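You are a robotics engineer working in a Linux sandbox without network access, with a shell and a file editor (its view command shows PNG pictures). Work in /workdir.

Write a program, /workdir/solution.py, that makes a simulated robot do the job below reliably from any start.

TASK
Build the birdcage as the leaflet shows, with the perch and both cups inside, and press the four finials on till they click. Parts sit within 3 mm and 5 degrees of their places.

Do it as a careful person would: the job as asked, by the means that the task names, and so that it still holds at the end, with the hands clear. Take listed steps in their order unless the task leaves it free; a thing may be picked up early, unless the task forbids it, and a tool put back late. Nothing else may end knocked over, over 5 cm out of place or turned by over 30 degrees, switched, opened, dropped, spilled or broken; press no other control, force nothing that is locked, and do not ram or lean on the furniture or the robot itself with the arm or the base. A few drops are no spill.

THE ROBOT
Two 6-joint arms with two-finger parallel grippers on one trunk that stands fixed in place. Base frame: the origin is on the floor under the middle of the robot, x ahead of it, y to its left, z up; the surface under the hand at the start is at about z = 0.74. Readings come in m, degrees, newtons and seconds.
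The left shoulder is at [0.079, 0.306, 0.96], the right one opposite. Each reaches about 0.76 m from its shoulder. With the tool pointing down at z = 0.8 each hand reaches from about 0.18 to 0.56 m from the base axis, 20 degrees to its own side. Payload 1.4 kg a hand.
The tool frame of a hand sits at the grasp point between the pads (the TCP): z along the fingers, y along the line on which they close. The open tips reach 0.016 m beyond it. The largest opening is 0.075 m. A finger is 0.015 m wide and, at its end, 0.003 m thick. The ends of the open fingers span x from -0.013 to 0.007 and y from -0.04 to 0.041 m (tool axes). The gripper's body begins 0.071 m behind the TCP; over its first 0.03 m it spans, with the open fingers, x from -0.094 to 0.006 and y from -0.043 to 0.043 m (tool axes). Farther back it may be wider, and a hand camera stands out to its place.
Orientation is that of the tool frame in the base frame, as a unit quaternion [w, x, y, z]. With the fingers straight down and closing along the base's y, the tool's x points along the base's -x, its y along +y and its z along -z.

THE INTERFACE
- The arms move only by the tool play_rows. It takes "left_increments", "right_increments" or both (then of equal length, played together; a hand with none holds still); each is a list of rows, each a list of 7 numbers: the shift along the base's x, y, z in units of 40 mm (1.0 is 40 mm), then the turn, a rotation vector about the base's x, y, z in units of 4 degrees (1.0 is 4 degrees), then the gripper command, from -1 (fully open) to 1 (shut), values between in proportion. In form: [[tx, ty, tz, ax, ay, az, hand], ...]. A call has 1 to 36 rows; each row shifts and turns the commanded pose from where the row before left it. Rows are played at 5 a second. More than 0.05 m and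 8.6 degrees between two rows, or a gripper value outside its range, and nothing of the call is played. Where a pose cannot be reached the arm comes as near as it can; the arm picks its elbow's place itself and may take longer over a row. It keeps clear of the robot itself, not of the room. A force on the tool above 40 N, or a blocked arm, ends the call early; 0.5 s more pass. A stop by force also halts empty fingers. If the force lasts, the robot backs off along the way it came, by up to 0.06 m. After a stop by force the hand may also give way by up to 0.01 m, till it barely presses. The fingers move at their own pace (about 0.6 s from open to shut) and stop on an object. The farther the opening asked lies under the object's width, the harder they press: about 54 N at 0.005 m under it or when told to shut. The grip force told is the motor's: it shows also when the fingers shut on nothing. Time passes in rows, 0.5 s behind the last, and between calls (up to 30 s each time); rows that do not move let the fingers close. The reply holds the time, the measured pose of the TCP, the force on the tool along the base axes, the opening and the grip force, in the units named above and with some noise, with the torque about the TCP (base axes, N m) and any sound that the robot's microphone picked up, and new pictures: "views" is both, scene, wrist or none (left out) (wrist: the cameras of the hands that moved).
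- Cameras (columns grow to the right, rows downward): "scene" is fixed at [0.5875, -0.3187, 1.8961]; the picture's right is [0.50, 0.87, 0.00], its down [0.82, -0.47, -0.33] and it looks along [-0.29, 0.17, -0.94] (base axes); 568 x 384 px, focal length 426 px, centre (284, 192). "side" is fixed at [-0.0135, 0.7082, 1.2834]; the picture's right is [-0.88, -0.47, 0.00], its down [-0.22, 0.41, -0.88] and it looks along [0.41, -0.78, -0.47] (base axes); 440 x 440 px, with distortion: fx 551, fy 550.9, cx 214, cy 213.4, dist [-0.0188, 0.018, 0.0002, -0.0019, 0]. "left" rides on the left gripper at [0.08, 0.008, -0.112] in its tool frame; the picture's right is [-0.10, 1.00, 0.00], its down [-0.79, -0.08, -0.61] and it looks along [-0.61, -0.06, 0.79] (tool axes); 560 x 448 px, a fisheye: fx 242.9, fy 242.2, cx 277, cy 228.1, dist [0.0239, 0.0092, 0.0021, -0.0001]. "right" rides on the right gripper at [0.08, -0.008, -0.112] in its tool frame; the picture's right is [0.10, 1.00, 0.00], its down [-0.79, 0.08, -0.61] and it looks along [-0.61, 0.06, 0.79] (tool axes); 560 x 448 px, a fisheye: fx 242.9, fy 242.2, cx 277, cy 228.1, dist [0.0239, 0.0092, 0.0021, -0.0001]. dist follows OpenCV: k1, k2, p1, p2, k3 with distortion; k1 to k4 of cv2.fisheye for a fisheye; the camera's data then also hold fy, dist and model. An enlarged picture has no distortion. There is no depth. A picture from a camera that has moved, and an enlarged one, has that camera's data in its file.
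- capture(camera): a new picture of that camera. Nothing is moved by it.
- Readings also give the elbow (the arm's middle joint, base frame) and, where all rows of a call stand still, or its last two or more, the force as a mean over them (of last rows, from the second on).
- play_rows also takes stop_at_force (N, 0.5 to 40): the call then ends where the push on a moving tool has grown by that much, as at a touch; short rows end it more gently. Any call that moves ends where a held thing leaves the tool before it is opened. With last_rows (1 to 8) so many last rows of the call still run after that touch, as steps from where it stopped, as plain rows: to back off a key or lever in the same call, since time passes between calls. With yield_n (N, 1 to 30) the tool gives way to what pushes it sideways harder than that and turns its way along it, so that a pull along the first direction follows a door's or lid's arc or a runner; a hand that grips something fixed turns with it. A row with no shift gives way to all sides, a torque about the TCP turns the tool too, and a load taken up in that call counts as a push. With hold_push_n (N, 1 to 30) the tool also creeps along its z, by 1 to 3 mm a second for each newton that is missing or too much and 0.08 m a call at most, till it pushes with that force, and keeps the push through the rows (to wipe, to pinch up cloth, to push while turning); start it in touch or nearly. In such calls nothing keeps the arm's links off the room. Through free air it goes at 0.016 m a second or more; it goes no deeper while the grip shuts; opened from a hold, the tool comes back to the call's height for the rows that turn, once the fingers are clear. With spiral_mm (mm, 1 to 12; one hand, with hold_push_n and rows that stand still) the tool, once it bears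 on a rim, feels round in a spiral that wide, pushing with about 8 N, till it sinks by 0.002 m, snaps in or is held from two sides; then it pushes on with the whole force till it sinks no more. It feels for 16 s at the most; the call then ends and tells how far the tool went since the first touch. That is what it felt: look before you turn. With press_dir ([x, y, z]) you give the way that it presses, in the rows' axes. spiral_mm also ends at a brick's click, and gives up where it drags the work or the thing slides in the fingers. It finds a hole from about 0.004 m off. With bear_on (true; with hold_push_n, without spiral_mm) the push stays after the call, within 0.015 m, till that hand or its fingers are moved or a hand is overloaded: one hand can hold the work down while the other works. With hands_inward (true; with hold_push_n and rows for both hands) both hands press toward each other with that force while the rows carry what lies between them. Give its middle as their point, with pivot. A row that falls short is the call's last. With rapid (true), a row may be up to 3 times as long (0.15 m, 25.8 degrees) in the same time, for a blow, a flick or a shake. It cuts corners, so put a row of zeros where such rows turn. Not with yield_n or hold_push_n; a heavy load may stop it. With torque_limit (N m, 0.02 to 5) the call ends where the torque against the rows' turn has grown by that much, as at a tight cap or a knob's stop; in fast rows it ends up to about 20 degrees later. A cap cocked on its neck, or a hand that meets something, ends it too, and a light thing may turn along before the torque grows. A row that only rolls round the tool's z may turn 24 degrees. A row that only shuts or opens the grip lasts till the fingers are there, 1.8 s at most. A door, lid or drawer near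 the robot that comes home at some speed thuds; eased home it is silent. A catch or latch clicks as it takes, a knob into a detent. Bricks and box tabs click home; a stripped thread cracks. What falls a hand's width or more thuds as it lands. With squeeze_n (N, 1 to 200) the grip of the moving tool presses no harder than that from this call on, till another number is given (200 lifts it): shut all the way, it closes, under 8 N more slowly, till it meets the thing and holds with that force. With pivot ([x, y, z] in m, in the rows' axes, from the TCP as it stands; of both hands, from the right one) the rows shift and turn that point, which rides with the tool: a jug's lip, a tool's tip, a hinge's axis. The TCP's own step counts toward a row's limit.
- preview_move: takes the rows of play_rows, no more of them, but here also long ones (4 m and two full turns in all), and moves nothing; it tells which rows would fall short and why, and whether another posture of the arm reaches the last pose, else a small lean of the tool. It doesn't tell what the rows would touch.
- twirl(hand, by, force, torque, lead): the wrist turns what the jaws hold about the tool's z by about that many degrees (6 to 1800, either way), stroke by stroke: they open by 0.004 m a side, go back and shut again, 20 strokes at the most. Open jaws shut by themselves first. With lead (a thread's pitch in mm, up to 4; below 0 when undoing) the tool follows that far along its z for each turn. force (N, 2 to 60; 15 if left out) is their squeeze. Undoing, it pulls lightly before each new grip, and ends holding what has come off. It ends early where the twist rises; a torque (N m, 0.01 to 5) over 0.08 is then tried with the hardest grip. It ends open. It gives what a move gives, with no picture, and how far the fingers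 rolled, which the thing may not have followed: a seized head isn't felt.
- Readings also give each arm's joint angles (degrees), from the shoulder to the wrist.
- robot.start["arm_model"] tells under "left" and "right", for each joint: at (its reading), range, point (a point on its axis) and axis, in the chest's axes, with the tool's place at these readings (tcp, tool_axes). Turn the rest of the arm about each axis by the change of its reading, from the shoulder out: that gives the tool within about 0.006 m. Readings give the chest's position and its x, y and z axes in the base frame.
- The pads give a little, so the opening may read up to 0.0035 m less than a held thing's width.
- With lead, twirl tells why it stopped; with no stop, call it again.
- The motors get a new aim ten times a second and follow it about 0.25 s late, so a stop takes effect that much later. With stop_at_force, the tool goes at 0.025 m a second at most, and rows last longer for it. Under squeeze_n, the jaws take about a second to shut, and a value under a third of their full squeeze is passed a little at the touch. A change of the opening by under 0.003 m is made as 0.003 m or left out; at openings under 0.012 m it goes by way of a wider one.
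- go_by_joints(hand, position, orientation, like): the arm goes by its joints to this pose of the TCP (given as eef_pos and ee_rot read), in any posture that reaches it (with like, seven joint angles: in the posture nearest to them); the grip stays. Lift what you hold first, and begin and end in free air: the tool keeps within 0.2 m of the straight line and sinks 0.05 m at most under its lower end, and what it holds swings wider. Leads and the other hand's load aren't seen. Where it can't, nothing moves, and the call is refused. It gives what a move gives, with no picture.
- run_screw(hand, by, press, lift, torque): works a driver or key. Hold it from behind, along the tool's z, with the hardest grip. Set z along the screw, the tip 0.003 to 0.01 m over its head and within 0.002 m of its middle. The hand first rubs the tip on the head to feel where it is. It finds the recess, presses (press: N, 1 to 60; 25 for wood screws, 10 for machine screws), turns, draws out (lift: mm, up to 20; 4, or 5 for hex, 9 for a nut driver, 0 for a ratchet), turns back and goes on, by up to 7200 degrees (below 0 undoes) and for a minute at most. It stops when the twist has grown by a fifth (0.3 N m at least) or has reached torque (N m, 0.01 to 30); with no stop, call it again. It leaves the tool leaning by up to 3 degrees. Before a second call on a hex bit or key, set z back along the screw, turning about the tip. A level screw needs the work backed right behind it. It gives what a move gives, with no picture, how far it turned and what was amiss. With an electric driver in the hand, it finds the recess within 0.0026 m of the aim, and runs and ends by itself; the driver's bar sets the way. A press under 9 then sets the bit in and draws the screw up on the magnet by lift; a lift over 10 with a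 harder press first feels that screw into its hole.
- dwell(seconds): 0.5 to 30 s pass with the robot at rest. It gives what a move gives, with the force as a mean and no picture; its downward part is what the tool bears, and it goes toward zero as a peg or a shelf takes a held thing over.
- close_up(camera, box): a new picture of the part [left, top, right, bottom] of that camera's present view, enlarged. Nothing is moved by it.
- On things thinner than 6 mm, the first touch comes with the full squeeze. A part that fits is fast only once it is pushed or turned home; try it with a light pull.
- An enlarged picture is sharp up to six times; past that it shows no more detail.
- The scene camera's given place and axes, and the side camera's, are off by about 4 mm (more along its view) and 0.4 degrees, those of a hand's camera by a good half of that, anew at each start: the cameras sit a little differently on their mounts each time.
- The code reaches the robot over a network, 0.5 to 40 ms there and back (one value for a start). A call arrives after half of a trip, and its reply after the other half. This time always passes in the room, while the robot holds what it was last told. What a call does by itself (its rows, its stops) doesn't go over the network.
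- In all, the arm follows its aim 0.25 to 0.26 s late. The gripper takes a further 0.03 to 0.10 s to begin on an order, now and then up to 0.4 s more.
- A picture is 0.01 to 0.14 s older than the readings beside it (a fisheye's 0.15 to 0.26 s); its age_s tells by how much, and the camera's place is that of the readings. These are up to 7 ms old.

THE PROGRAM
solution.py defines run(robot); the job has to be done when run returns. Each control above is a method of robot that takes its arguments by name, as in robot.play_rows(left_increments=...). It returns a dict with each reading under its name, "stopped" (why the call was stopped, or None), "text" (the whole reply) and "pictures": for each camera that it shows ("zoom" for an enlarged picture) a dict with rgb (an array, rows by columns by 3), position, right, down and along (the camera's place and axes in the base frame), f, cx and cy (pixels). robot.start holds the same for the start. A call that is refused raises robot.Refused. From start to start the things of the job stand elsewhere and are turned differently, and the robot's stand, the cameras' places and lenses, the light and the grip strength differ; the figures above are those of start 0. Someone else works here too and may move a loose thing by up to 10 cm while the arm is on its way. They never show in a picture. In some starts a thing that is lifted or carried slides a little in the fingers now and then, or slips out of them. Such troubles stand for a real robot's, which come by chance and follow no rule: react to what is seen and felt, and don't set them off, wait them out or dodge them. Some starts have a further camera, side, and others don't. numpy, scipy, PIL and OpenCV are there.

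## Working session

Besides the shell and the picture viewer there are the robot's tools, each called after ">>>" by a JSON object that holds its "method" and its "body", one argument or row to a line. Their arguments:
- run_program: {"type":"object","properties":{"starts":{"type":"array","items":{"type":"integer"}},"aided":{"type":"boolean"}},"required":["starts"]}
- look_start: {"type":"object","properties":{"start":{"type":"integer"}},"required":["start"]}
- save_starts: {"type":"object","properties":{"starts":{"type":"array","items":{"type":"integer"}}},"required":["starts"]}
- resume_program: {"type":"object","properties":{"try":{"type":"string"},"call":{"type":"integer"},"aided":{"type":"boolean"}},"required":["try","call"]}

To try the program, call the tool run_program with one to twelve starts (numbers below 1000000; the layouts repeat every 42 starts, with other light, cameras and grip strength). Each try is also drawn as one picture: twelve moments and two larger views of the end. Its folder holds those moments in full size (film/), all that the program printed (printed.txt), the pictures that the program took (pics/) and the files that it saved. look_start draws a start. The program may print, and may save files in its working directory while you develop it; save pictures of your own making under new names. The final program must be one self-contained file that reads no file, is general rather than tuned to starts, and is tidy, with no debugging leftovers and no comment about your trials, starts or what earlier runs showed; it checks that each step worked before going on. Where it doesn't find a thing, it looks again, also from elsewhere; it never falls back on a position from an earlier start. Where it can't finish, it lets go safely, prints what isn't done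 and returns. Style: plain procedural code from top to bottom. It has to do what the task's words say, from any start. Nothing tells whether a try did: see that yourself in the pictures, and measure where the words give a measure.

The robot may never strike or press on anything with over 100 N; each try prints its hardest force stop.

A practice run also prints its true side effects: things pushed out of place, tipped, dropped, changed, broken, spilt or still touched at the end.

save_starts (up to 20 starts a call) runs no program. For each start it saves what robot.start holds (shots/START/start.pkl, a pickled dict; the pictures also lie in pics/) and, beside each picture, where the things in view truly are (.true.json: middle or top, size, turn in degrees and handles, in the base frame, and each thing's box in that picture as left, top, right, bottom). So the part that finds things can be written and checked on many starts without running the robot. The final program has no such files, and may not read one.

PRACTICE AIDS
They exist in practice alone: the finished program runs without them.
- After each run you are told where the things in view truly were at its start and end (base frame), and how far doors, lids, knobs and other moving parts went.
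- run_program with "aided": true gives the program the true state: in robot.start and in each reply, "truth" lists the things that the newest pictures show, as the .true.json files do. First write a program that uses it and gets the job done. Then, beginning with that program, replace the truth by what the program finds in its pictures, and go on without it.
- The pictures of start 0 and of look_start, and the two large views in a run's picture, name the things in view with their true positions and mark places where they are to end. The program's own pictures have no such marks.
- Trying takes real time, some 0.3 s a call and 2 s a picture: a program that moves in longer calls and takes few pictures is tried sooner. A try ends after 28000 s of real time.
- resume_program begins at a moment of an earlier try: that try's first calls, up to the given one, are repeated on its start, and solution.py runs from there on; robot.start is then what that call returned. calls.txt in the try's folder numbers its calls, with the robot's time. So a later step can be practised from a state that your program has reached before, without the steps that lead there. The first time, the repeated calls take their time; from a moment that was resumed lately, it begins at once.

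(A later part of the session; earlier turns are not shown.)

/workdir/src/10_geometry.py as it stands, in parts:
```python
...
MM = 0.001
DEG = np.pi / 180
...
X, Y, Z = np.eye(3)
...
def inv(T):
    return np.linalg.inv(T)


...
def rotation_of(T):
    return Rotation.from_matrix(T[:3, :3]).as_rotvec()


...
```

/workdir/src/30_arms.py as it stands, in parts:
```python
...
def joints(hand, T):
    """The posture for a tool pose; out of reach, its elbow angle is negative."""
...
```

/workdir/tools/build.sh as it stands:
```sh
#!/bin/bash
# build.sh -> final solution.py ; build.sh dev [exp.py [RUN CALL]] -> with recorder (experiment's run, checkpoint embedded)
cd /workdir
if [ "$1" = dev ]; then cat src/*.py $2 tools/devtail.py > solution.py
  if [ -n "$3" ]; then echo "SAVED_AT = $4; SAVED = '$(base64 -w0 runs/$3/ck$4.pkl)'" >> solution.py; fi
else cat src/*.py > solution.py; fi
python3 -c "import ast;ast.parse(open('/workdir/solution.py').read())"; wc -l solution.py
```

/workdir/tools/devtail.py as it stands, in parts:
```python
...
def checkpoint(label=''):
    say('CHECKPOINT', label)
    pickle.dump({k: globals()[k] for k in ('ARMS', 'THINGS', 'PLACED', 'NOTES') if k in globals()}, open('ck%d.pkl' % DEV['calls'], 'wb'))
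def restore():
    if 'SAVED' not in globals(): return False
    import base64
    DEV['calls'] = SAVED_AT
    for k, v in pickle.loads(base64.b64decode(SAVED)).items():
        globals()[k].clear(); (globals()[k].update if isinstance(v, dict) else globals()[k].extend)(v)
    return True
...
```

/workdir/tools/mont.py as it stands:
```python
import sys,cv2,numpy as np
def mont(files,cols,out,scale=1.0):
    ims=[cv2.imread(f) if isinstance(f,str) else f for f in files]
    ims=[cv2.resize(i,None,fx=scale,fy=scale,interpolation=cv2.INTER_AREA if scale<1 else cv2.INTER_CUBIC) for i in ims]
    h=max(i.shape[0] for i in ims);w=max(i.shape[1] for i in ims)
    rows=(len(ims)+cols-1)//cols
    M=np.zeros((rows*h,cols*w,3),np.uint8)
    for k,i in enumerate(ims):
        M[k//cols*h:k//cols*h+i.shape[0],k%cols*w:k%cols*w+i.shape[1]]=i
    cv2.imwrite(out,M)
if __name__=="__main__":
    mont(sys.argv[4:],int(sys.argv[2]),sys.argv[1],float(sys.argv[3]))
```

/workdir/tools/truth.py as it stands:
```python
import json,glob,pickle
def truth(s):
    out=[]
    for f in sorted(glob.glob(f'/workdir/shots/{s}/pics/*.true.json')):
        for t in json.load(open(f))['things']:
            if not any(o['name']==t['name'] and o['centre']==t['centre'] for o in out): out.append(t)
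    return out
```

```bash
cd /workdir; for s in 3 17 31; do echo == $s; sed -n '/CHECKPOINT post/,$p' runs/012_start$s/dev.txt | grep -v ' fit ' | cut -c8-170; done
```

```text
== 3
#61 CHECKPOINT post
#64 A hover (array([ 0.0047, -0.0022,  0.0052]), array([ 0.0073, -0.0024,  0.    ]))
#67 A peck [ 2.32  4.77 -1.05] [-0.6  2.   5.2] seen [ 1.25  4.7  -1.16] [0.65 4.76 0.  ]
#70 A peck [ 1.9   4.84 -1.18] [-0.2  0.5  5. ] seen [ 1.47  4.64 -1.05] [0.93 4.7  0.  ]
#73 A peck [ 1.51  4.61 -1.33] [-1.3  0.3  6.9] seen [ 1.08  4.64 -1.21] [0.46 4.7  0.  ]
#76 A peck [ 1.44  4.49 -1.31] [-0.4  1.7  6.2] seen [ 3.06  2.32 -1.64] [2.24 2.4  0.  ]
#79 A peck [ 3.21  2.55 -1.71] [-0.3  0.2  6.3] seen [ 3.01  2.58 -1.51] [2.24 2.66 0.  ]
#82 A peck [ 3.45  1.97 -1.6 ] [0.3 0.4 5.2] seen [ 3.2   1.88 -1.6 ] [2.39 1.96 0.  ]
#85 A peck [ 3.85  1.87 -1.67] [-0.6 -0.2  4.3] seen [ 3.53  2.02 -1.73] [2.67 2.11 0.  ]
#88 A peck [ 3.98  2.36 -1.86] [-0.8  1.2  3.8] seen [ 3.79  2.32 -1.88] [2.84 2.42 0.  ]
#91 B start [1. 0. 0.] -1.5 [ 4.48  3.82 -0.  ] [-0.2 -0.2  2.2]
#94 B slide 2 [ 5.11  5.01 -0.7 ] [-1.6  2.6  1.4] seen [3.43 4.71 0.  ] [0. 0. 0.] [0. 0. 0.]
#97 B slide 4 [ 4.91  4.97 -0.56] [-0.7 -1.5  2.2] seen [4.01 5.   0.  ] [0. 0. 0.] [0. 0. 0.]
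#100 B slide 7 [ 4.96  5.36 -0.82] [-2.   1.9  0.9] seen [4.16 5.2  0.  ] [0. 0. 0.] [0. 0. 0.]
#103 B start [1. 0. 0.] -3.5 [1.48 3.65 0.  ] [ 0.5 -0.8  3.1]
#106 B slide 2 [ 3.53  4.24 -1.84] [-1.2  1.9  2.7] seen [2.2  4.36 0.  ] [0. 0. 0.] [0. 0. 0.]
#109 B slide 4 [ 3.92  4.83 -1.82] [-1.   2.4  1.7] seen [2.54 4.96 0.  ] [0. 0. 0.] [0. 0. 0.]
#112 B slide 7 [ 4.37  5.52 -1.91] [-2.4  1.4  3.6] seen [2.85 5.37 0.  ] [0. 0. 0.] [0. 0. 0.]
#115 B start [0. 1. 0.] -1.5 [2.01 3.59 0.  ] [-0.8 -0.6  2.5]
#118 B slide 2 [ 3.18  4.11 -0.74] [ 2.2 -2.3  1.4] seen [1.57 4.11 0.  ] [ 0.2 -0.1  0. ] [0. 0. 0.]
#121 B slide 4 [ 3.02  5.31 -1.3 ] [ 0.5 -0.3 -0.1] seen [2.04 4.59 0.  ] [-0.2  0.5  0. ] [ 0.   0.  -0.2]
#124 B slide 7 [ 3.92  7.1  -1.7 ] [ 0.8 -2.   1.4] seen [2.24 5.76 0.  ] [0.3 0.7 0. ] [ 0.   0.  -0.1]
#127 B start [0. 1. 0.] -3.5 [ 2.99  5.31 -0.  ] [ 0.2 -0.5  1.8]
#130 B slide 2 [ 4.65  5.23 -2.59] [ 0.  -0.8  4.6] seen [3.01 5.29 0.  ] [-0.5  0.   0. ] [ 0.   0.  -0.1]
#133 B slide 4 [ 5.87  6.46 -2.87] [ 0.4 -1.8  2. ] seen [3.09 5.13 0.  ] [0.5 0.8 0. ] [ 0.  0. -0.]
#136 B slide 7 [ 5.06  6.15 -2.36] [-0.6 -2.   2. ] seen [3.32 5.04 0.  ] [0.4 0.6 0. ] [ 0.   0.  -0.1]
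#144 C peck [0. 0.] [ 0.58  1.49 -0.95] [ 0.3 -1.5 10.5] seen [ 2.59 -0.49 -1.77] [ 1.65 -0.42  0.  ]
#147 C peck [-1.15  0.29] [-0.6   2.32 -2.15] [-0.1 -0.2  7.7] seen [ 0.96  2.2  -2.62] [-0.45  2.33  0.  ]
#148 C in after 2 [ 0.82  1.   -3.39] [-0.2 -0.4  6.4]
#154 C in after 0 [-0.52  1.37 -4.28] [-0.2  0.2  0.7]
#160 C in after 0 [-1.79  1.81 -3.92] [-0.3  0.6  0.4]
#166 C in after 0 [-1.36  0.66 -4.08] [-0.3 -0.2  0.6]
#172 C in after 0 [-1.71  4.33 -3.33] [-1.7  0.4  1.8]
#178 C in after 0 [-0.37  3.23 -3.93] [-0.4  0.1  0.2]
#179 cpu 65.74038988
== 17
#56 CHECKPOINT post
#59 A hover (array([-0.0004, -0.0007,  0.0085]), array([-0.0047, -0.0004,  0.    ]))
#62 A peck [ 3.39  1.55 -1.83] [0.2 0.6 0.1] seen [ 3.25  0.27 -0.83] [3.69 0.24 0.  ]
#65 A peck [ 3.    0.31 -0.75] [ 1.6 -1.1  3.5] seen [4.14 0.28 1.17] [ 3.51  0.32 -0.  ]
#68 A peck [4.73 0.09 1.31] [-1.3  1.5  0.6] seen [4.86 0.17 2.39] [3.59 0.26 0.  ]
#71 A peck [5.14 0.28 2.2 ] [-0.1  0.   1.8] seen [4.77 0.32 2.29] [3.55 0.4  0.  ]
#74 A peck [4.97 0.15 2.29] [ 0.7 -1.   0.3] seen [4.71 0.38 2.32] [3.48 0.46 0.  ]
#77 A peck [5.47 0.13 4.61] [ 0.9 -1.9  8.9] seen [4.28 0.5  2.42] [3.01 0.6  0.  ]
#80 A peck [4.07 0.54 2.64] [-0.3 -0.7  8.4] seen [4.08 0.51 2.04] [3.01 0.59 0.  ]
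#83 A peck [4.05 0.15 2.23] [ 0.9 -1.6  9.2] seen [4.27 0.26 2.05] [3.19 0.34 0.  ]
#86 B start [1. 0. 0.] -1.5 [2.41 0.11 0.  ] [ 0.8 -0.4 11.8]
#89 B slide 2 [4.27 0.62 2.21] [ 0.1 -0.2 12.6] seen [2.32 0.2  0.  ] [-0.2 -0.3  0. ] [ 0.  0. -0.]
#92 B slide 4 [4.33 0.55 2.31] [ 1.8  0.3 11.8] seen [2.3  0.24 0.  ] [-0.6 -0.2  0. ] [ 0.  0. -0.]
#95 B slide 7 [4.21 0.61 2.49] [ 1.9  0.7 10.7] seen [2.25 0.3  0.  ] [-0.4 -0.2  0. ] [0. 0. 0.]
#98 B start [1. 0. 0.] -3.5 [3.62 0.51 0.  ] [-0.6 -0.5 17.1]
#101 B slide 2 [5.   0.57 2.09] [-1.   0.4 15.6] seen [3.54 0.62 0.  ] [0.1 0.2 0. ] [0. 0. 0.]
#104 B slide 4 [5.   1.36 2.  ] [ 0.  -1.1 14.5] seen [3.44 0.72 0.  ] [-0.4 -0.3  0. ] [ 0.  0. -0.]
#107 B slide 7 [5.32 2.06 2.25] [ 1.6 -0.2 14.3] seen [3.37 0.71 0.  ] [-1. -1.  0.] [ 0.   0.  -0.2]
#110 B start [0. 1. 0.] -1.5 [3.28 1.21 0.  ] [ 0.1 -1.3 13.7]
#113 B slide 2 [4.44 1.79 2.16] [-1.4  1.7  8.5] seen [3.19 1.29 0.  ] [0.1 0.  0. ] [0.  0.  0.1]
#116 B slide 4 [4.81 2.3  2.03] [-0.5  2.3  8.5] seen [3.13 1.34 0.  ] [-0.6 -0.6  0. ] [ 0.   0.  -0.1]
#119 B slide 7 [4.74 2.12 1.92] [0.1 2.5 8.9] seen [3.03 1.42 0.  ] [-0.5 -0.4  0. ] [ 0.  0. -0.]
#122 B start [0. 1. 0.] -3.5 [3.25 1.   0.  ] [ 0.5 -0.2 14.4]
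#125 B slide 2 [4.37 1.41 1.54] [-1.8  2.2 11.3] seen [3.15 1.1  0.  ] [0.1 0.1 0. ] [0. 0. 0.]
#128 B slide 4 [4.64 2.13 1.58] [-1.2  2.5 10.9] seen [3.07 1.17 0.  ] [-0.5 -0.5  0. ] [ 0.   0.  -0.1]
#131 B slide 7 [5.07 2.44 1.38] [ 0.1  2.8 14.3] seen [2.94 1.28 0.  ] [-0.9 -0.6  0. ] [ 0.   0.  -0.1]
#139 C peck [0. 0.] [ 2.   -3.49  0.77] [-1.3 -0.7 12.1] seen [ 0.51 -2.9   1.45] [-0.28 -2.83  0.  ]
#142 C peck [0.19 1.98] [ 2.08 -1.25  1.17] [-1.2 -0.4 12.1] seen [ 1.3  -3.02  1.16] [ 0.67 -2.96  0.  ]
#145 C peck [-0.28  4.05] [-0.01  0.48 -2.17] [0.4 0.2 0.7] seen [ 0.54  0.09 -2.87] [2.13 0.01 0.  ]
#148 C peck [-1.77  4.05] [-0.26 -0.36 -1.92] [-0.2 -0.2  0.2] seen [-0.05 -0.19 -2.24] [ 1.17 -0.26  0.  ]
#151 C peck [-2.59  4.23] [-1.75  0.18  0.39] [ 0.3 -1.3 12.3] seen [-2.6   0.93  0.88] [-3.07  0.96  0.  ]
#154 C peck [-0.44  3.55] [-0.68  0.08 -1.97] [ 0.1 -0.3  1. ] seen [ 0.57 -0.33 -2.58] [ 1.99 -0.42  0.  ]
#157 C peck [-1.83  3.85] [-0.22 -0.49 -2.23] [-0.4  0.1  0.3] seen [-0.1  -0.15 -2.67] [ 1.36 -0.24  0.  ]
#158 C in after 7 [ 0.34  0.05 -2.45] [-1.3  0.8  0.9]
#166 C peck [0. 0.] [ 1.39 -4.93  0.07] [ 0.1 -1.  13.9] seen [ 0.12 -4.98  0.7 ] [-0.26 -4.93  0.  ]
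#169 C peck [0.18 3.45] [ 1.31 -1.62  1.11] [ 0.1 -1.5 13.7] seen [ 1.44 -2.21  0.98] [ 0.9  -2.16  0.  ]
#172 C peck [-0.45  4.97] [ 1.27 -0.06  0.93] [ 0.3  0.1 12.3] seen [ 0.97 -0.76  0.89] [ 0.48 -0.73  0.  ]
#173 C in after 3 [-1.01  0.74 -2.5 ] [ 0.9 -0.4  1. ]
#181 C peck [0. 0.] [ 1.02 -5.54  1.34] [ 0.1 -0.8 12.4] seen [ 0.38 -5.98  0.96] [-0.15 -5.91  0.  ]
#184 C peck [0.1  4.14] [ 1.22 -1.73  0.98] [-0.4 -1.3 12. ] seen [ 0.81 -2.38  0.96] [ 0.28 -2.33  0.  ]
#187 C peck [-0.09  5.77] [ 1.16 -0.59  1.34] [ 1.1 -2.3  9.3] seen [ 1.44 -1.27  0.83] [ 0.98 -1.24  0.  ]
#190 C peck [-0.78  6.64] [-0.13  1.26 -2.23] [0.3 0.5 0.5] seen [ 0.48  0.12 -2.19] [1.69 0.04 0.  ]
#191 C in after 4 [-0.35 -0.71 -2.38] [-1.1 -0.8  1. ]
#199 C peck [0. 0.] [ 1.04 -6.71  0.57] [ 0.2 -1.1 10.4] seen [-0.38 -6.93  0.51] [-0.66 -6.89  0.  ]
#202 C peck [0.46 4.82] [ 2.11 -2.05  0.76] [-0.2 -0.6  9.7] seen [ 1.98 -2.72  1.03] [ 1.41 -2.67  0.  ]
#205 C peck [-0.52  6.69] [ 1.35 -0.45  0.99] [ 0.2 -1.3 10.5] seen [ 0.88 -0.62  0.76] [ 0.47 -0.59  0.  ]
#208 C peck [-0.85  7.1 ] [-0.52  0.14 -1.8 ] [ 0.2 -0.8  0.3] seen [ 0.48 -0.22 -2.31] [ 1.77 -0.31  0.  ]
#209 C in after 4 [-0.23 -0.33 -2.53] [-0.4  1.5 -1.4]
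#217 C peck [0. 0.] [ 1.42 -8.27  0.36] [0.1 0.8 8.8] seen [ 1.13 -7.63  0.49] [ 0.86 -7.59  0.  ]
#220 C peck [-0.6   5.31] [ 1.3  -2.82  0.52] [-0.9  0.6  9.7] seen [ 1.47 -2.89  0.59] [ 1.15 -2.86  0.  ]
#223 C peck [-1.41  7.31] [-0.6   0.47 -1.89] [0.1 0.6 0.7] seen [ 0.43 -0.26 -2.29] [ 1.7  -0.37  0.  ]
#226 C peck [-2.59  7.57] [ 0.16 -0.45 -2.22] [-0.8  0.   1.4] seen [ 0.14  0.17 -2.31] [1.42 0.08 0.  ]
#229 C peck [-3.59  7.51] [-0.57 -0.63 -1.87] [-0.7  0.   1. ] seen [-0.06 -0.3  -2.  ] [ 1.03 -0.38  0.  ]
#232 C peck [-4.31  7.78] [-1.55 -0.41  0.56] [-0.2 -2.9 10.4] seen [-2.59 -0.36  1.1 ] [-3.18 -0.31  0.  ]
#235 C peck [-2.08  8.  ] [-0.29  0.59 -1.55] [0.5 0.4 1.5] seen [ 0.07 -0.3  -1.92] [ 1.12 -0.38  0.  ]
#238 C peck [-2.87  8.26] [-0.37 -0.72 -2.15] [ 0.5 -0.4  0.7] seen [-0.06 -0.29 -2.31] [ 1.22 -0.38  0.  ]
#246 C peck [0. 0.] [ 1.82 -9.44  0.45] [ 0.4 -0.4  9. ] seen [ 1.13 -9.45  0.58] [ 0.8 -9.4  0. ]
#249 C peck [-0.56  6.58] [ 1.18 -2.72  0.79] [ 1.5 -2.   9.7] seen [ 0.28 -4.01  0.65] [-0.08 -3.97  0.  ]
#252 C peck [-0.51  9.36] [ 1.53 -0.45  0.64] [-1.5  1.3  8.7] seen [ 1.73 -0.15  0.52] [ 1.44 -0.13  0.  ]
#255 C peck [-1.52  9.45] [ 0.43 -0.49  0.61] [ 1.1 -1.  11.1] seen [ 0.89 -0.16  0.71] [ 0.5  -0.13  0.  ]
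#258 C peck [-1.86  9.54] [-0.7   0.26 -1.63] [ 0.2 -0.5 -0.1] seen [ 0.39  0.13 -1.89] [1.44 0.06 0.  ]
#261 C peck [-2.87  9.51] [-0.32 -0.38 -0.63] [-1.6  0.2  0.9] seen [-0.51 -0.51 -0.94] [ 0.01 -0.55  0.  ]
#264 C peck [-2.88  9.89] [-0.12  0.54 -1.27] [-0.4 -0.7  0.8] seen [-0.09 -0.17 -1.2 ] [ 0.57 -0.22  0.  ]
#267 C peck [-3.28 10.04] [ 0.13 -0.2  -1.73] [-0.7  0.4  1.3] seen [-0.09 -0.32 -1.48] [ 0.72 -0.38  0.  ]
#268 cpu 94.019581207
== 31
#57 CHECKPOINT post
#60 A hover (array([0.0003, 0.0006, 0.0079]), array([0.0042, 0.0003, 0.    ]))
#63 A peck [2.59 4.54 0.21] [-0.8 -0.9  7.8] seen [2.83 4.61 0.8 ] [3.23 4.56 0.  ]
#66 A peck [3.41 4.22 1.07] [ 2.  -2.2  8. ] seen [2.75 4.67 0.99] [3.24 4.61 0.  ]
#69 A peck [2.85 4.68 0.69] [ 2.4 -2.7  8.9] seen [2.58 4.9  1.09] [3.12 4.83 0.  ]
#72 A peck [3.68 4.7  0.67] [ 2.9 -2.3  8. ] seen [3.3  4.72 1.07] [3.83 4.66 0.  ]
#75 A peck [3.11 4.69 0.49] [ 2.9 -1.2 10.2] seen [2.85 5.01 1.07] [3.38 4.94 0.  ]
#78 A peck [3.57 5.56 0.81] [ 2.2 -3.3  7. ] seen [2.89 5.   1.16] [3.46 4.93 0.  ]
#81 A peck [3.4  4.52 0.72] [ 2.8 -2.7  7.9] seen [3.17 4.95 1.09] [3.71 4.88 0.  ]
#84 A peck [4.01 5.41 0.94] [ 2.7 -2.9  7.8] seen [3.72 4.84 0.94] [4.18 4.78 0.  ]
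#87 B start [1. 0. 0.] -1.5 [3.04 5.32 0.  ] [ 1.8 -1.5  6.6]
#90 B slide 2 [2.84 5.86 0.49] [-6.4  3.9  2.8] seen [3.13 5.32 0.  ] [0.2 0.2 0. ] [0.  0.  0.1]
#93 B slide 4 [3.28 5.64 1.02] [-3.6  3.3  4. ] seen [3.13 5.32 0.  ] [ 0.1 -0.2  0. ] [ 0.  0. -0.]
#96 B slide 7 [3.07 5.55 1.15] [-5.   2.8  5.2] seen [3.12 5.3  0.  ] [0.2 0.2 0. ] [0. 0. 0.]
#99 B start [1. 0. 0.] -3.5 [2.31 5.85 0.  ] [ 4.  -2.4  8.8]
#102 B slide 2 [2.12 5.83 0.81] [-3.5  2.   6.5] seen [2.43 5.81 0.  ] [-0.1  0.1  0. ] [ 0.  0. -0.]
#105 B slide 4 [2.71 5.85 1.18] [-3.7  2.5  6.5] seen [2.56 5.79 0.  ] [ 0.3 -0.1  0. ] [0. 0. 0.]
#108 B slide 7 [2.69 6.29 1.88] [-3.   1.   7.8] seen [2.71 5.78 0.  ] [0.4 0.3 0. ] [0.  0.  0.1]
#111 B start [0. 1. 0.] -1.5 [0.22 6.88 0.  ] [-3.9  3.4  4.7]
#114 B slide 2 [-0.55  7.37  2.  ] [ 1.1 -0.7  7.1] seen [0.3  6.85 0.  ] [0.3 0.  0. ] [0.  0.  0.1]
#117 B slide 4 [-0.13  8.    1.85] [ 1.5 -2.5  7. ] seen [0.37 6.85 0.  ] [0.4 0.5 0. ] [0.  0.  0.1]
#120 B slide 7 [0.15 7.81 1.84] [-2.7  0.7  5.2] seen [0.49 6.97 0.  ] [0.4 0.3 0. ] [ 0.  0. -0.]
#123 B start [0. 1. 0.] -3.5 [4.41 6.92 0.  ] [ 2.8 -2.3 10.4]
#126 B slide 2 [3.88 6.93 1.55] [ 2.5 -1.3 10. ] seen [4.55 6.87 0.  ] [-0.2  0.1  0. ] [0. 0. 0.]
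#129 B slide 4 [5.01 7.91 1.64] [ 1.3 -1.8  8.9] seen [4.63 6.87 0.  ] [0.6 0.3 0. ] [0.  0.  0.1]
#132 B slide 7 [4.81 8.61 1.5 ] [ 0.6 -1.3  8.6] seen [4.73 6.94 0.  ] [0.8 0.9 0. ] [0.  0.  0.1]
#138 C in after 0 [ 0.28  0.76 -3.92] [ 3.8 -3.4  0.5]
#144 C in after 0 [ 0.43  0.39 -4.16] [ 2.8 -1.5  2.2]
#150 C in after 0 [ 0.69  0.3  -3.46] [-0.4 -0.4 -0.5]
#156 C in after 0 [ 0.89  0.56 -3.83] [ 1.  -0.3  0.4]
#164 C peck [0. 0.] [-1.28  1.25  0.36] [ 3.6 -2.7  9.2] seen [-0.99  0.75  0.85] [-0.55  0.71  0.  ]
#167 C peck [ 0.39 -0.5 ] [-0.56  1.48  0.89] [ 2.2 -2.  12. ] seen [-0.49  1.75  1.13] [0.1  1.69 0.  ]
#168 C in after 2 [ 1.05 -0.69 -3.79] [-0.3 -0.3  0.6]
#176 C peck [0. 0.] [-0.02  1.96 -0.12] [ 2.4 -3.  11.5] seen [0.46 1.97 0.45] [ 0.69  1.95 -0.  ]
#179 C peck [-0.48 -1.36] [-0.11  0.46  0.39] [ 2.4 -2.6 10.7] seen [0.18 2.12 0.62] [0.5  2.08 0.  ]
#180 C in after 2 [ 1.21 -1.31 -4.38] [ 2.8 -1.5  0.6]
#181 cpu 63.70425187199999
```

```bash
cd /workdir; cat > /tmp/a.py <<'E'
exec(open('/workdir/tools/dev.py').read())
for s in (17,31):
    M=pickle.load(open(f'runs/012_start{s}/moves.pkl','rb'))
    print(s)
    for n,d in M:
        aim,read,f,t=d['left']
        if abs(f[2])<3 and (n%3==0 or n<60):
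            print(n,((joints('left',read)-joints('left',aim))/DEG).round(1),((read-aim)[:3,3]/MM).round(1),(rotation_of(read@inv(aim))/DEG).round(1),f,t)
E
python3 /tmp/a.py | cut -c1-150 | awk 'NR%2==1'
```

```text
17
2 [-0.   0.4 -0.2  0.3 -0.2  0.1] [ 0.4 -0.4 -0.8] [-0.5  0.2 -0.2] [1.1, 0.4, 1.7] [-0.02, 0.0, -0.02]
16 [-0.  -0.1  0.2 -0.1 -0.   0.1] [ 0.  -0.3 -0.7] [-0.   0.  -0.1] [0.2, 0.1, 0.4] [-0.01, 0.02, -0.01]
20 [ 0.  -0.   0.2 -0.1 -0.1  0.1] [ 0.   0.  -0.7] [-0.   0.  -0.1] [-0.7, -0.2, -0.3] [-0.07, -0.02, -0.01]
23 [-0.   0.1 -0.3 -0.  -0.1  0.4] [ 0.8 -0.5  0.4] [-0.1 -0.1 -0.4] [-2.5, -0.8, -1.9] [0.0, -0.03, -0.02]
27 [-0.1 -0.   0.1  0.   0.   0.3] [-0.3  0.2 -0.3] [ 0.2 -0.1 -0.3] [0.5, 0.1, 1.7] [0.03, 0.0, -0.05]
31 [-0.  -0.2  0.1  0.4  0.2 -0.1] [-0.7  1.2  1.4] [0.3 0.  0.1] [-2.1, 1.1, 0.4] [0.01, 0.04, 0.02]
43 [ 0.  -0.1 -0.1  0.4  0.  -0.1] [-0.6  0.8  1.1] [0.2 0.2 0.1] [-0.9, 2.2, 1.4] [0.02, -0.02, 0.03]
46 [ 0.3  0.1  0.   0.1 -0.   0.6] [-1.1  2.2 -0.9] [ 0.1  0.2 -0.3] [4.1, 2.3, 1.1] [-0.02, 0.05, 0.01]
50 [ 0.2 -0.  -0.4  0.5 -0.1  0.1] [-0.4  1.3  1.8] [-0.1  0.1  0.1] [0.2, 0.5, 0.6] [-0.01, 0.03, 0.0]
52 [ 0.  -0.   0.2 -0.1  0.2  0.1] [-0.9  0.6 -0.7] [ 0.2  0.1 -0. ] [-3.7, -0.8, -0.4] [-0.03, -0.05, 0.02]
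54 [-0.  -0.3  0.3 -0.2  0.   0.3] [-0.2  0.4  0.2] [-0.1 -0.2 -0.3] [1.0, -0.1, 0.4] [0.04, 0.05, -0.01]
60 [ 0.1 -0.1 -0.2  0.4 -0.   0.4] [0.2 1.1 1.1] [ 0.2  0.1 -0.2] [0.2, 0.6, 0.1] [0.01, 0.01, 0.0]
69 [ 0.2 -0.2 -0.   0.4 -0.   0.3] [0.3 1.8 0.9] [ 0.2  0.1 -0.1] [-0.1, 0.0, 1.8] [0.04, -0.01, 0.0]
132 [ 0.2 -0.3  0.4 -0.   0.2  0.2] [0.6 2.3 0.1] [ 0.1 -0.2  0. ] [0.3, -1.4, -0.2] [-0.02, -0.02, 0.0]
174 [ 0.5 -0.9  1.  -0.4  0.   0.6] [ 0.6  4.9 -0.2] [ 0.  -0.2 -0.1] [-0.6, -0.5, -1.4] [-0.02, -0.03, 0.0]
210 [ 0.8 -1.1  1.2 -0.1 -0.1  0.8] [0.8 7.2 0.3] [ 0.2  0.  -0. ] [0.0, 0.5, -2.5] [-0.02, -0.06, 0.01]
31
2 [-0.1  0.2 -0.1  0.1  0.1  0.1] [-0.1  0.1 -0.3] [-0.2  0.2 -0.2] [0.4, -0.2, -0.3] [0.02, 0.03, -0.02]
16 [-0.   0.2 -0.1  0.1  0.   0.2] [-0.2  0.1 -0.4] [-0.2  0.2 -0.2] [0.2, 0.6, 0.3] [0.0, 0.03, 0.01]
20 [ 0.1  0.3 -0.1  0.2 -0.1  0.2] [-0.2  0.1 -0.4] [-0.3  0.2 -0.2] [-0.1, 0.9, -0.7] [0.02, 0.0, 0.01]
23 [-0.3 -0.2 -0.1 -0.1  0.4 -0.3] [-0.2  0.   0.4] [0.2 0.2 0.1] [1.0, 0.8, 1.0] [-0.03, 0.01, -0.04]
27 [ 0.2 -0.2  0.2  0.  -0.1 -0.1] [0.2 1.2 0.2] [0.  0.1 0.2] [-0.2, 0.6, 0.9] [0.04, 0.03, 0.05]
30 [-0.4  0.3 -0.  -0.1  0.3 -0.1] [ 0.8  0.6 -0.7] [-0.1  0.3 -0.1] [0.0, 0.8, 0.1] [-0.03, -0.01, -0.01]
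34 [-0.4  0.3 -0.  -0.1  0.3 -0.1] [ 0.8  0.5 -0.8] [-0.1  0.3 -0.1] [-0.8, -0.6, 0.2] [0.02, -0.01, -0.01]
36 [-0.4  0.3 -0.  -0.1  0.3 -0.1] [ 0.8  0.5 -0.8] [-0.1  0.3 -0.1] [-0.8, -0.5, 0.8] [0.0, 0.04, 0.03]
38 [-0.4  0.3 -0.  -0.1  0.3 -0.1] [ 0.8  0.5 -0.8] [-0.1  0.3 -0.1] [-0.1, -0.7, 0.5] [-0.01, -0.01, -0.02]
41 [-0.4  0.3 -0.  -0.1  0.3 -0.1] [ 0.8  0.5 -0.8] [-0.1  0.3 -0.1] [1.2, 0.3, -0.4] [0.01, -0.02, 0.0]
44 [-0.4  0.3 -0.  -0.1  0.3 -0.1] [ 0.8  0.5 -0.8] [-0.1  0.3 -0.1] [0.4, -0.2, 0.4] [0.01, 0.03, -0.01]
47 [-0.4  0.3 -0.  -0.1  0.3 -0.1] [ 0.8  0.5 -0.8] [-0.1  0.3 -0.1] [0.3, 0.3, -0.8] [0.03, 0.0, -0.03]
50 [ 0.2 -0.2  0.2 -0.1 -0.3  0.4] [-0.7 -0.1  0.5] [-0.2 -0.1 -0.2] [0.5, 0.6, 1.5] [-0.03, 0.05, -0.02]
53 [ 0.1 -0.1  0.1 -0.1 -0.2  0.1] [0.2 0.2 0.3] [-0.1 -0.2  0. ] [0.1, -0.4, 0.5] [0.0, 0.02, 0.0]
55 [ 0.  -0.6  1.1 -0.6 -0.3  0.1] [-1.6  0.6 -0.4] [-0.3  0.1 -0.1] [-4.4, 4.3, -1.4] [-0.01, 0.01, -0.01]
135 [ 0.2 -0.  -0.1  0.4 -0.3  0.5] [0.  2.  0.7] [ 0.   0.3 -0.4] [-0.7, 1.4, 0.5] [0.0, 0.01, 0.0]
141 [ 0.2 -0.   0.4 -0.2 -0.3  0.2] [ 0.1  1.2 -1.4] [-0.1  0.2 -0.1] [2.5, -1.2, 0.6] [0.02, -0.02, 0.0]
147 [ 0.2 -0.2  0.2 -0.1 -0.3  0.1] [0.4 0.8 0.6] [-0.2  0.1 -0. ] [-1.2, 1.9, -0.8] [-0.05, 0.0, -0.03]
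153 [ 0.2 -0.4  0.8 -0.5 -0.1  0.2] [-0.2  1.7 -0.1] [-0.1 -0.  -0. ] [0.4, -0.8, 0.1] [0.04, 0.02, 0.0]
159 [ 0.2 -0.2  0.8 -0.5 -0.2  0.2] [-0.   1.8 -2. ] [-0.   0.1 -0. ] [2.8, -2.4, -0.7] [0.01, 0.03, -0.04]
171 [ 0.1  0.1  0.   0.  -0.1  0.1] [ 0.2  0.9 -0.9] [0.  0.2 0. ] [-3.4, 2.0, -0.7] [-0.02, 0.02, 0.01]
```

View /workdir/my/l.png

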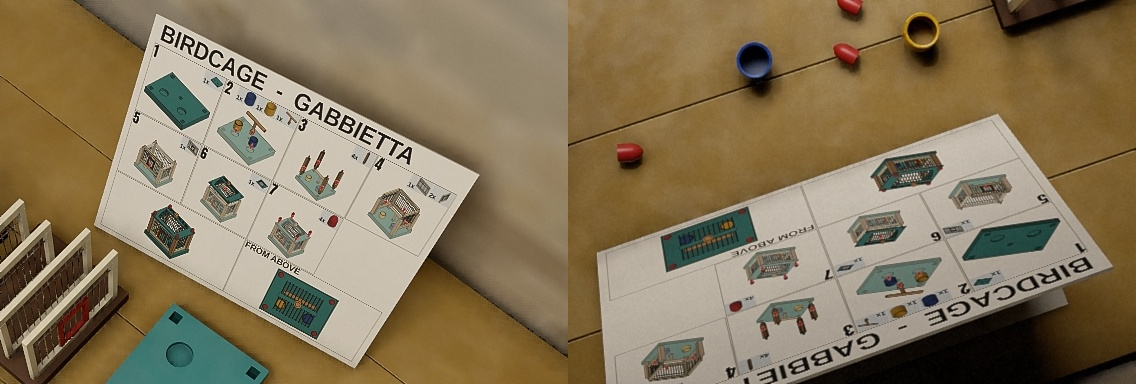

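```bash
cd /workdir
cat tools/truth.py; python3 -c "
import json,glob
t=json.load(open(glob.glob('shots/0/pics/*scene*.true.json')[0]))
t=t if isinstance(t,list) else t.get('things',t)
for x in t:
    if 'door' in str(x) or 'finial' in str(x): print(x)
"
```

```text
import json,glob,pickle
def truth(s):
    out=[]
    for f in sorted(glob.glob(f'/workdir/shots/{s}/pics/*.true.json')):
        for t in json.load(open(f))['things']:
            if not any(o['name']==t['name'] and o['centre']==t['centre'] for o in out): out.append(t)
    return out
{'name': 'door panel', 'centre': [0.405, 0.071, 0.81], 'size': [0.169, 0.008, 0.128], 'yaw': 0.0, 'tilt': 0, 'foot_top_z': [0.746, 0.874], 'box': [353, 171, 399, 238]}
{'name': 'finial', 'centre': [0.478, -0.261, 0.749], 'size': [0.018, 0.018, 0.025], 'yaw': 177.0, 'tilt': 90, 'foot_top_z': [0.74, 0.758], 'box': [277, 291, 285, 301]}
{'name': 'finial', 'centre': [0.25, -0.095, 0.749], 'size': [0.018, 0.018, 0.025], 'yaw': 70.0, 'tilt': 90, 'foot_top_z': [0.74, 0.758], 'box': [286, 192, 296, 199]}
{'name': 'finial', 'centre': [0.417, -0.287, 0.749], 'size': [0.018, 0.018, 0.025], 'yaw': -1.0, 'tilt': 90, 'foot_top_z': [0.74, 0.758], 'box': [255, 274, 264, 284]}
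```

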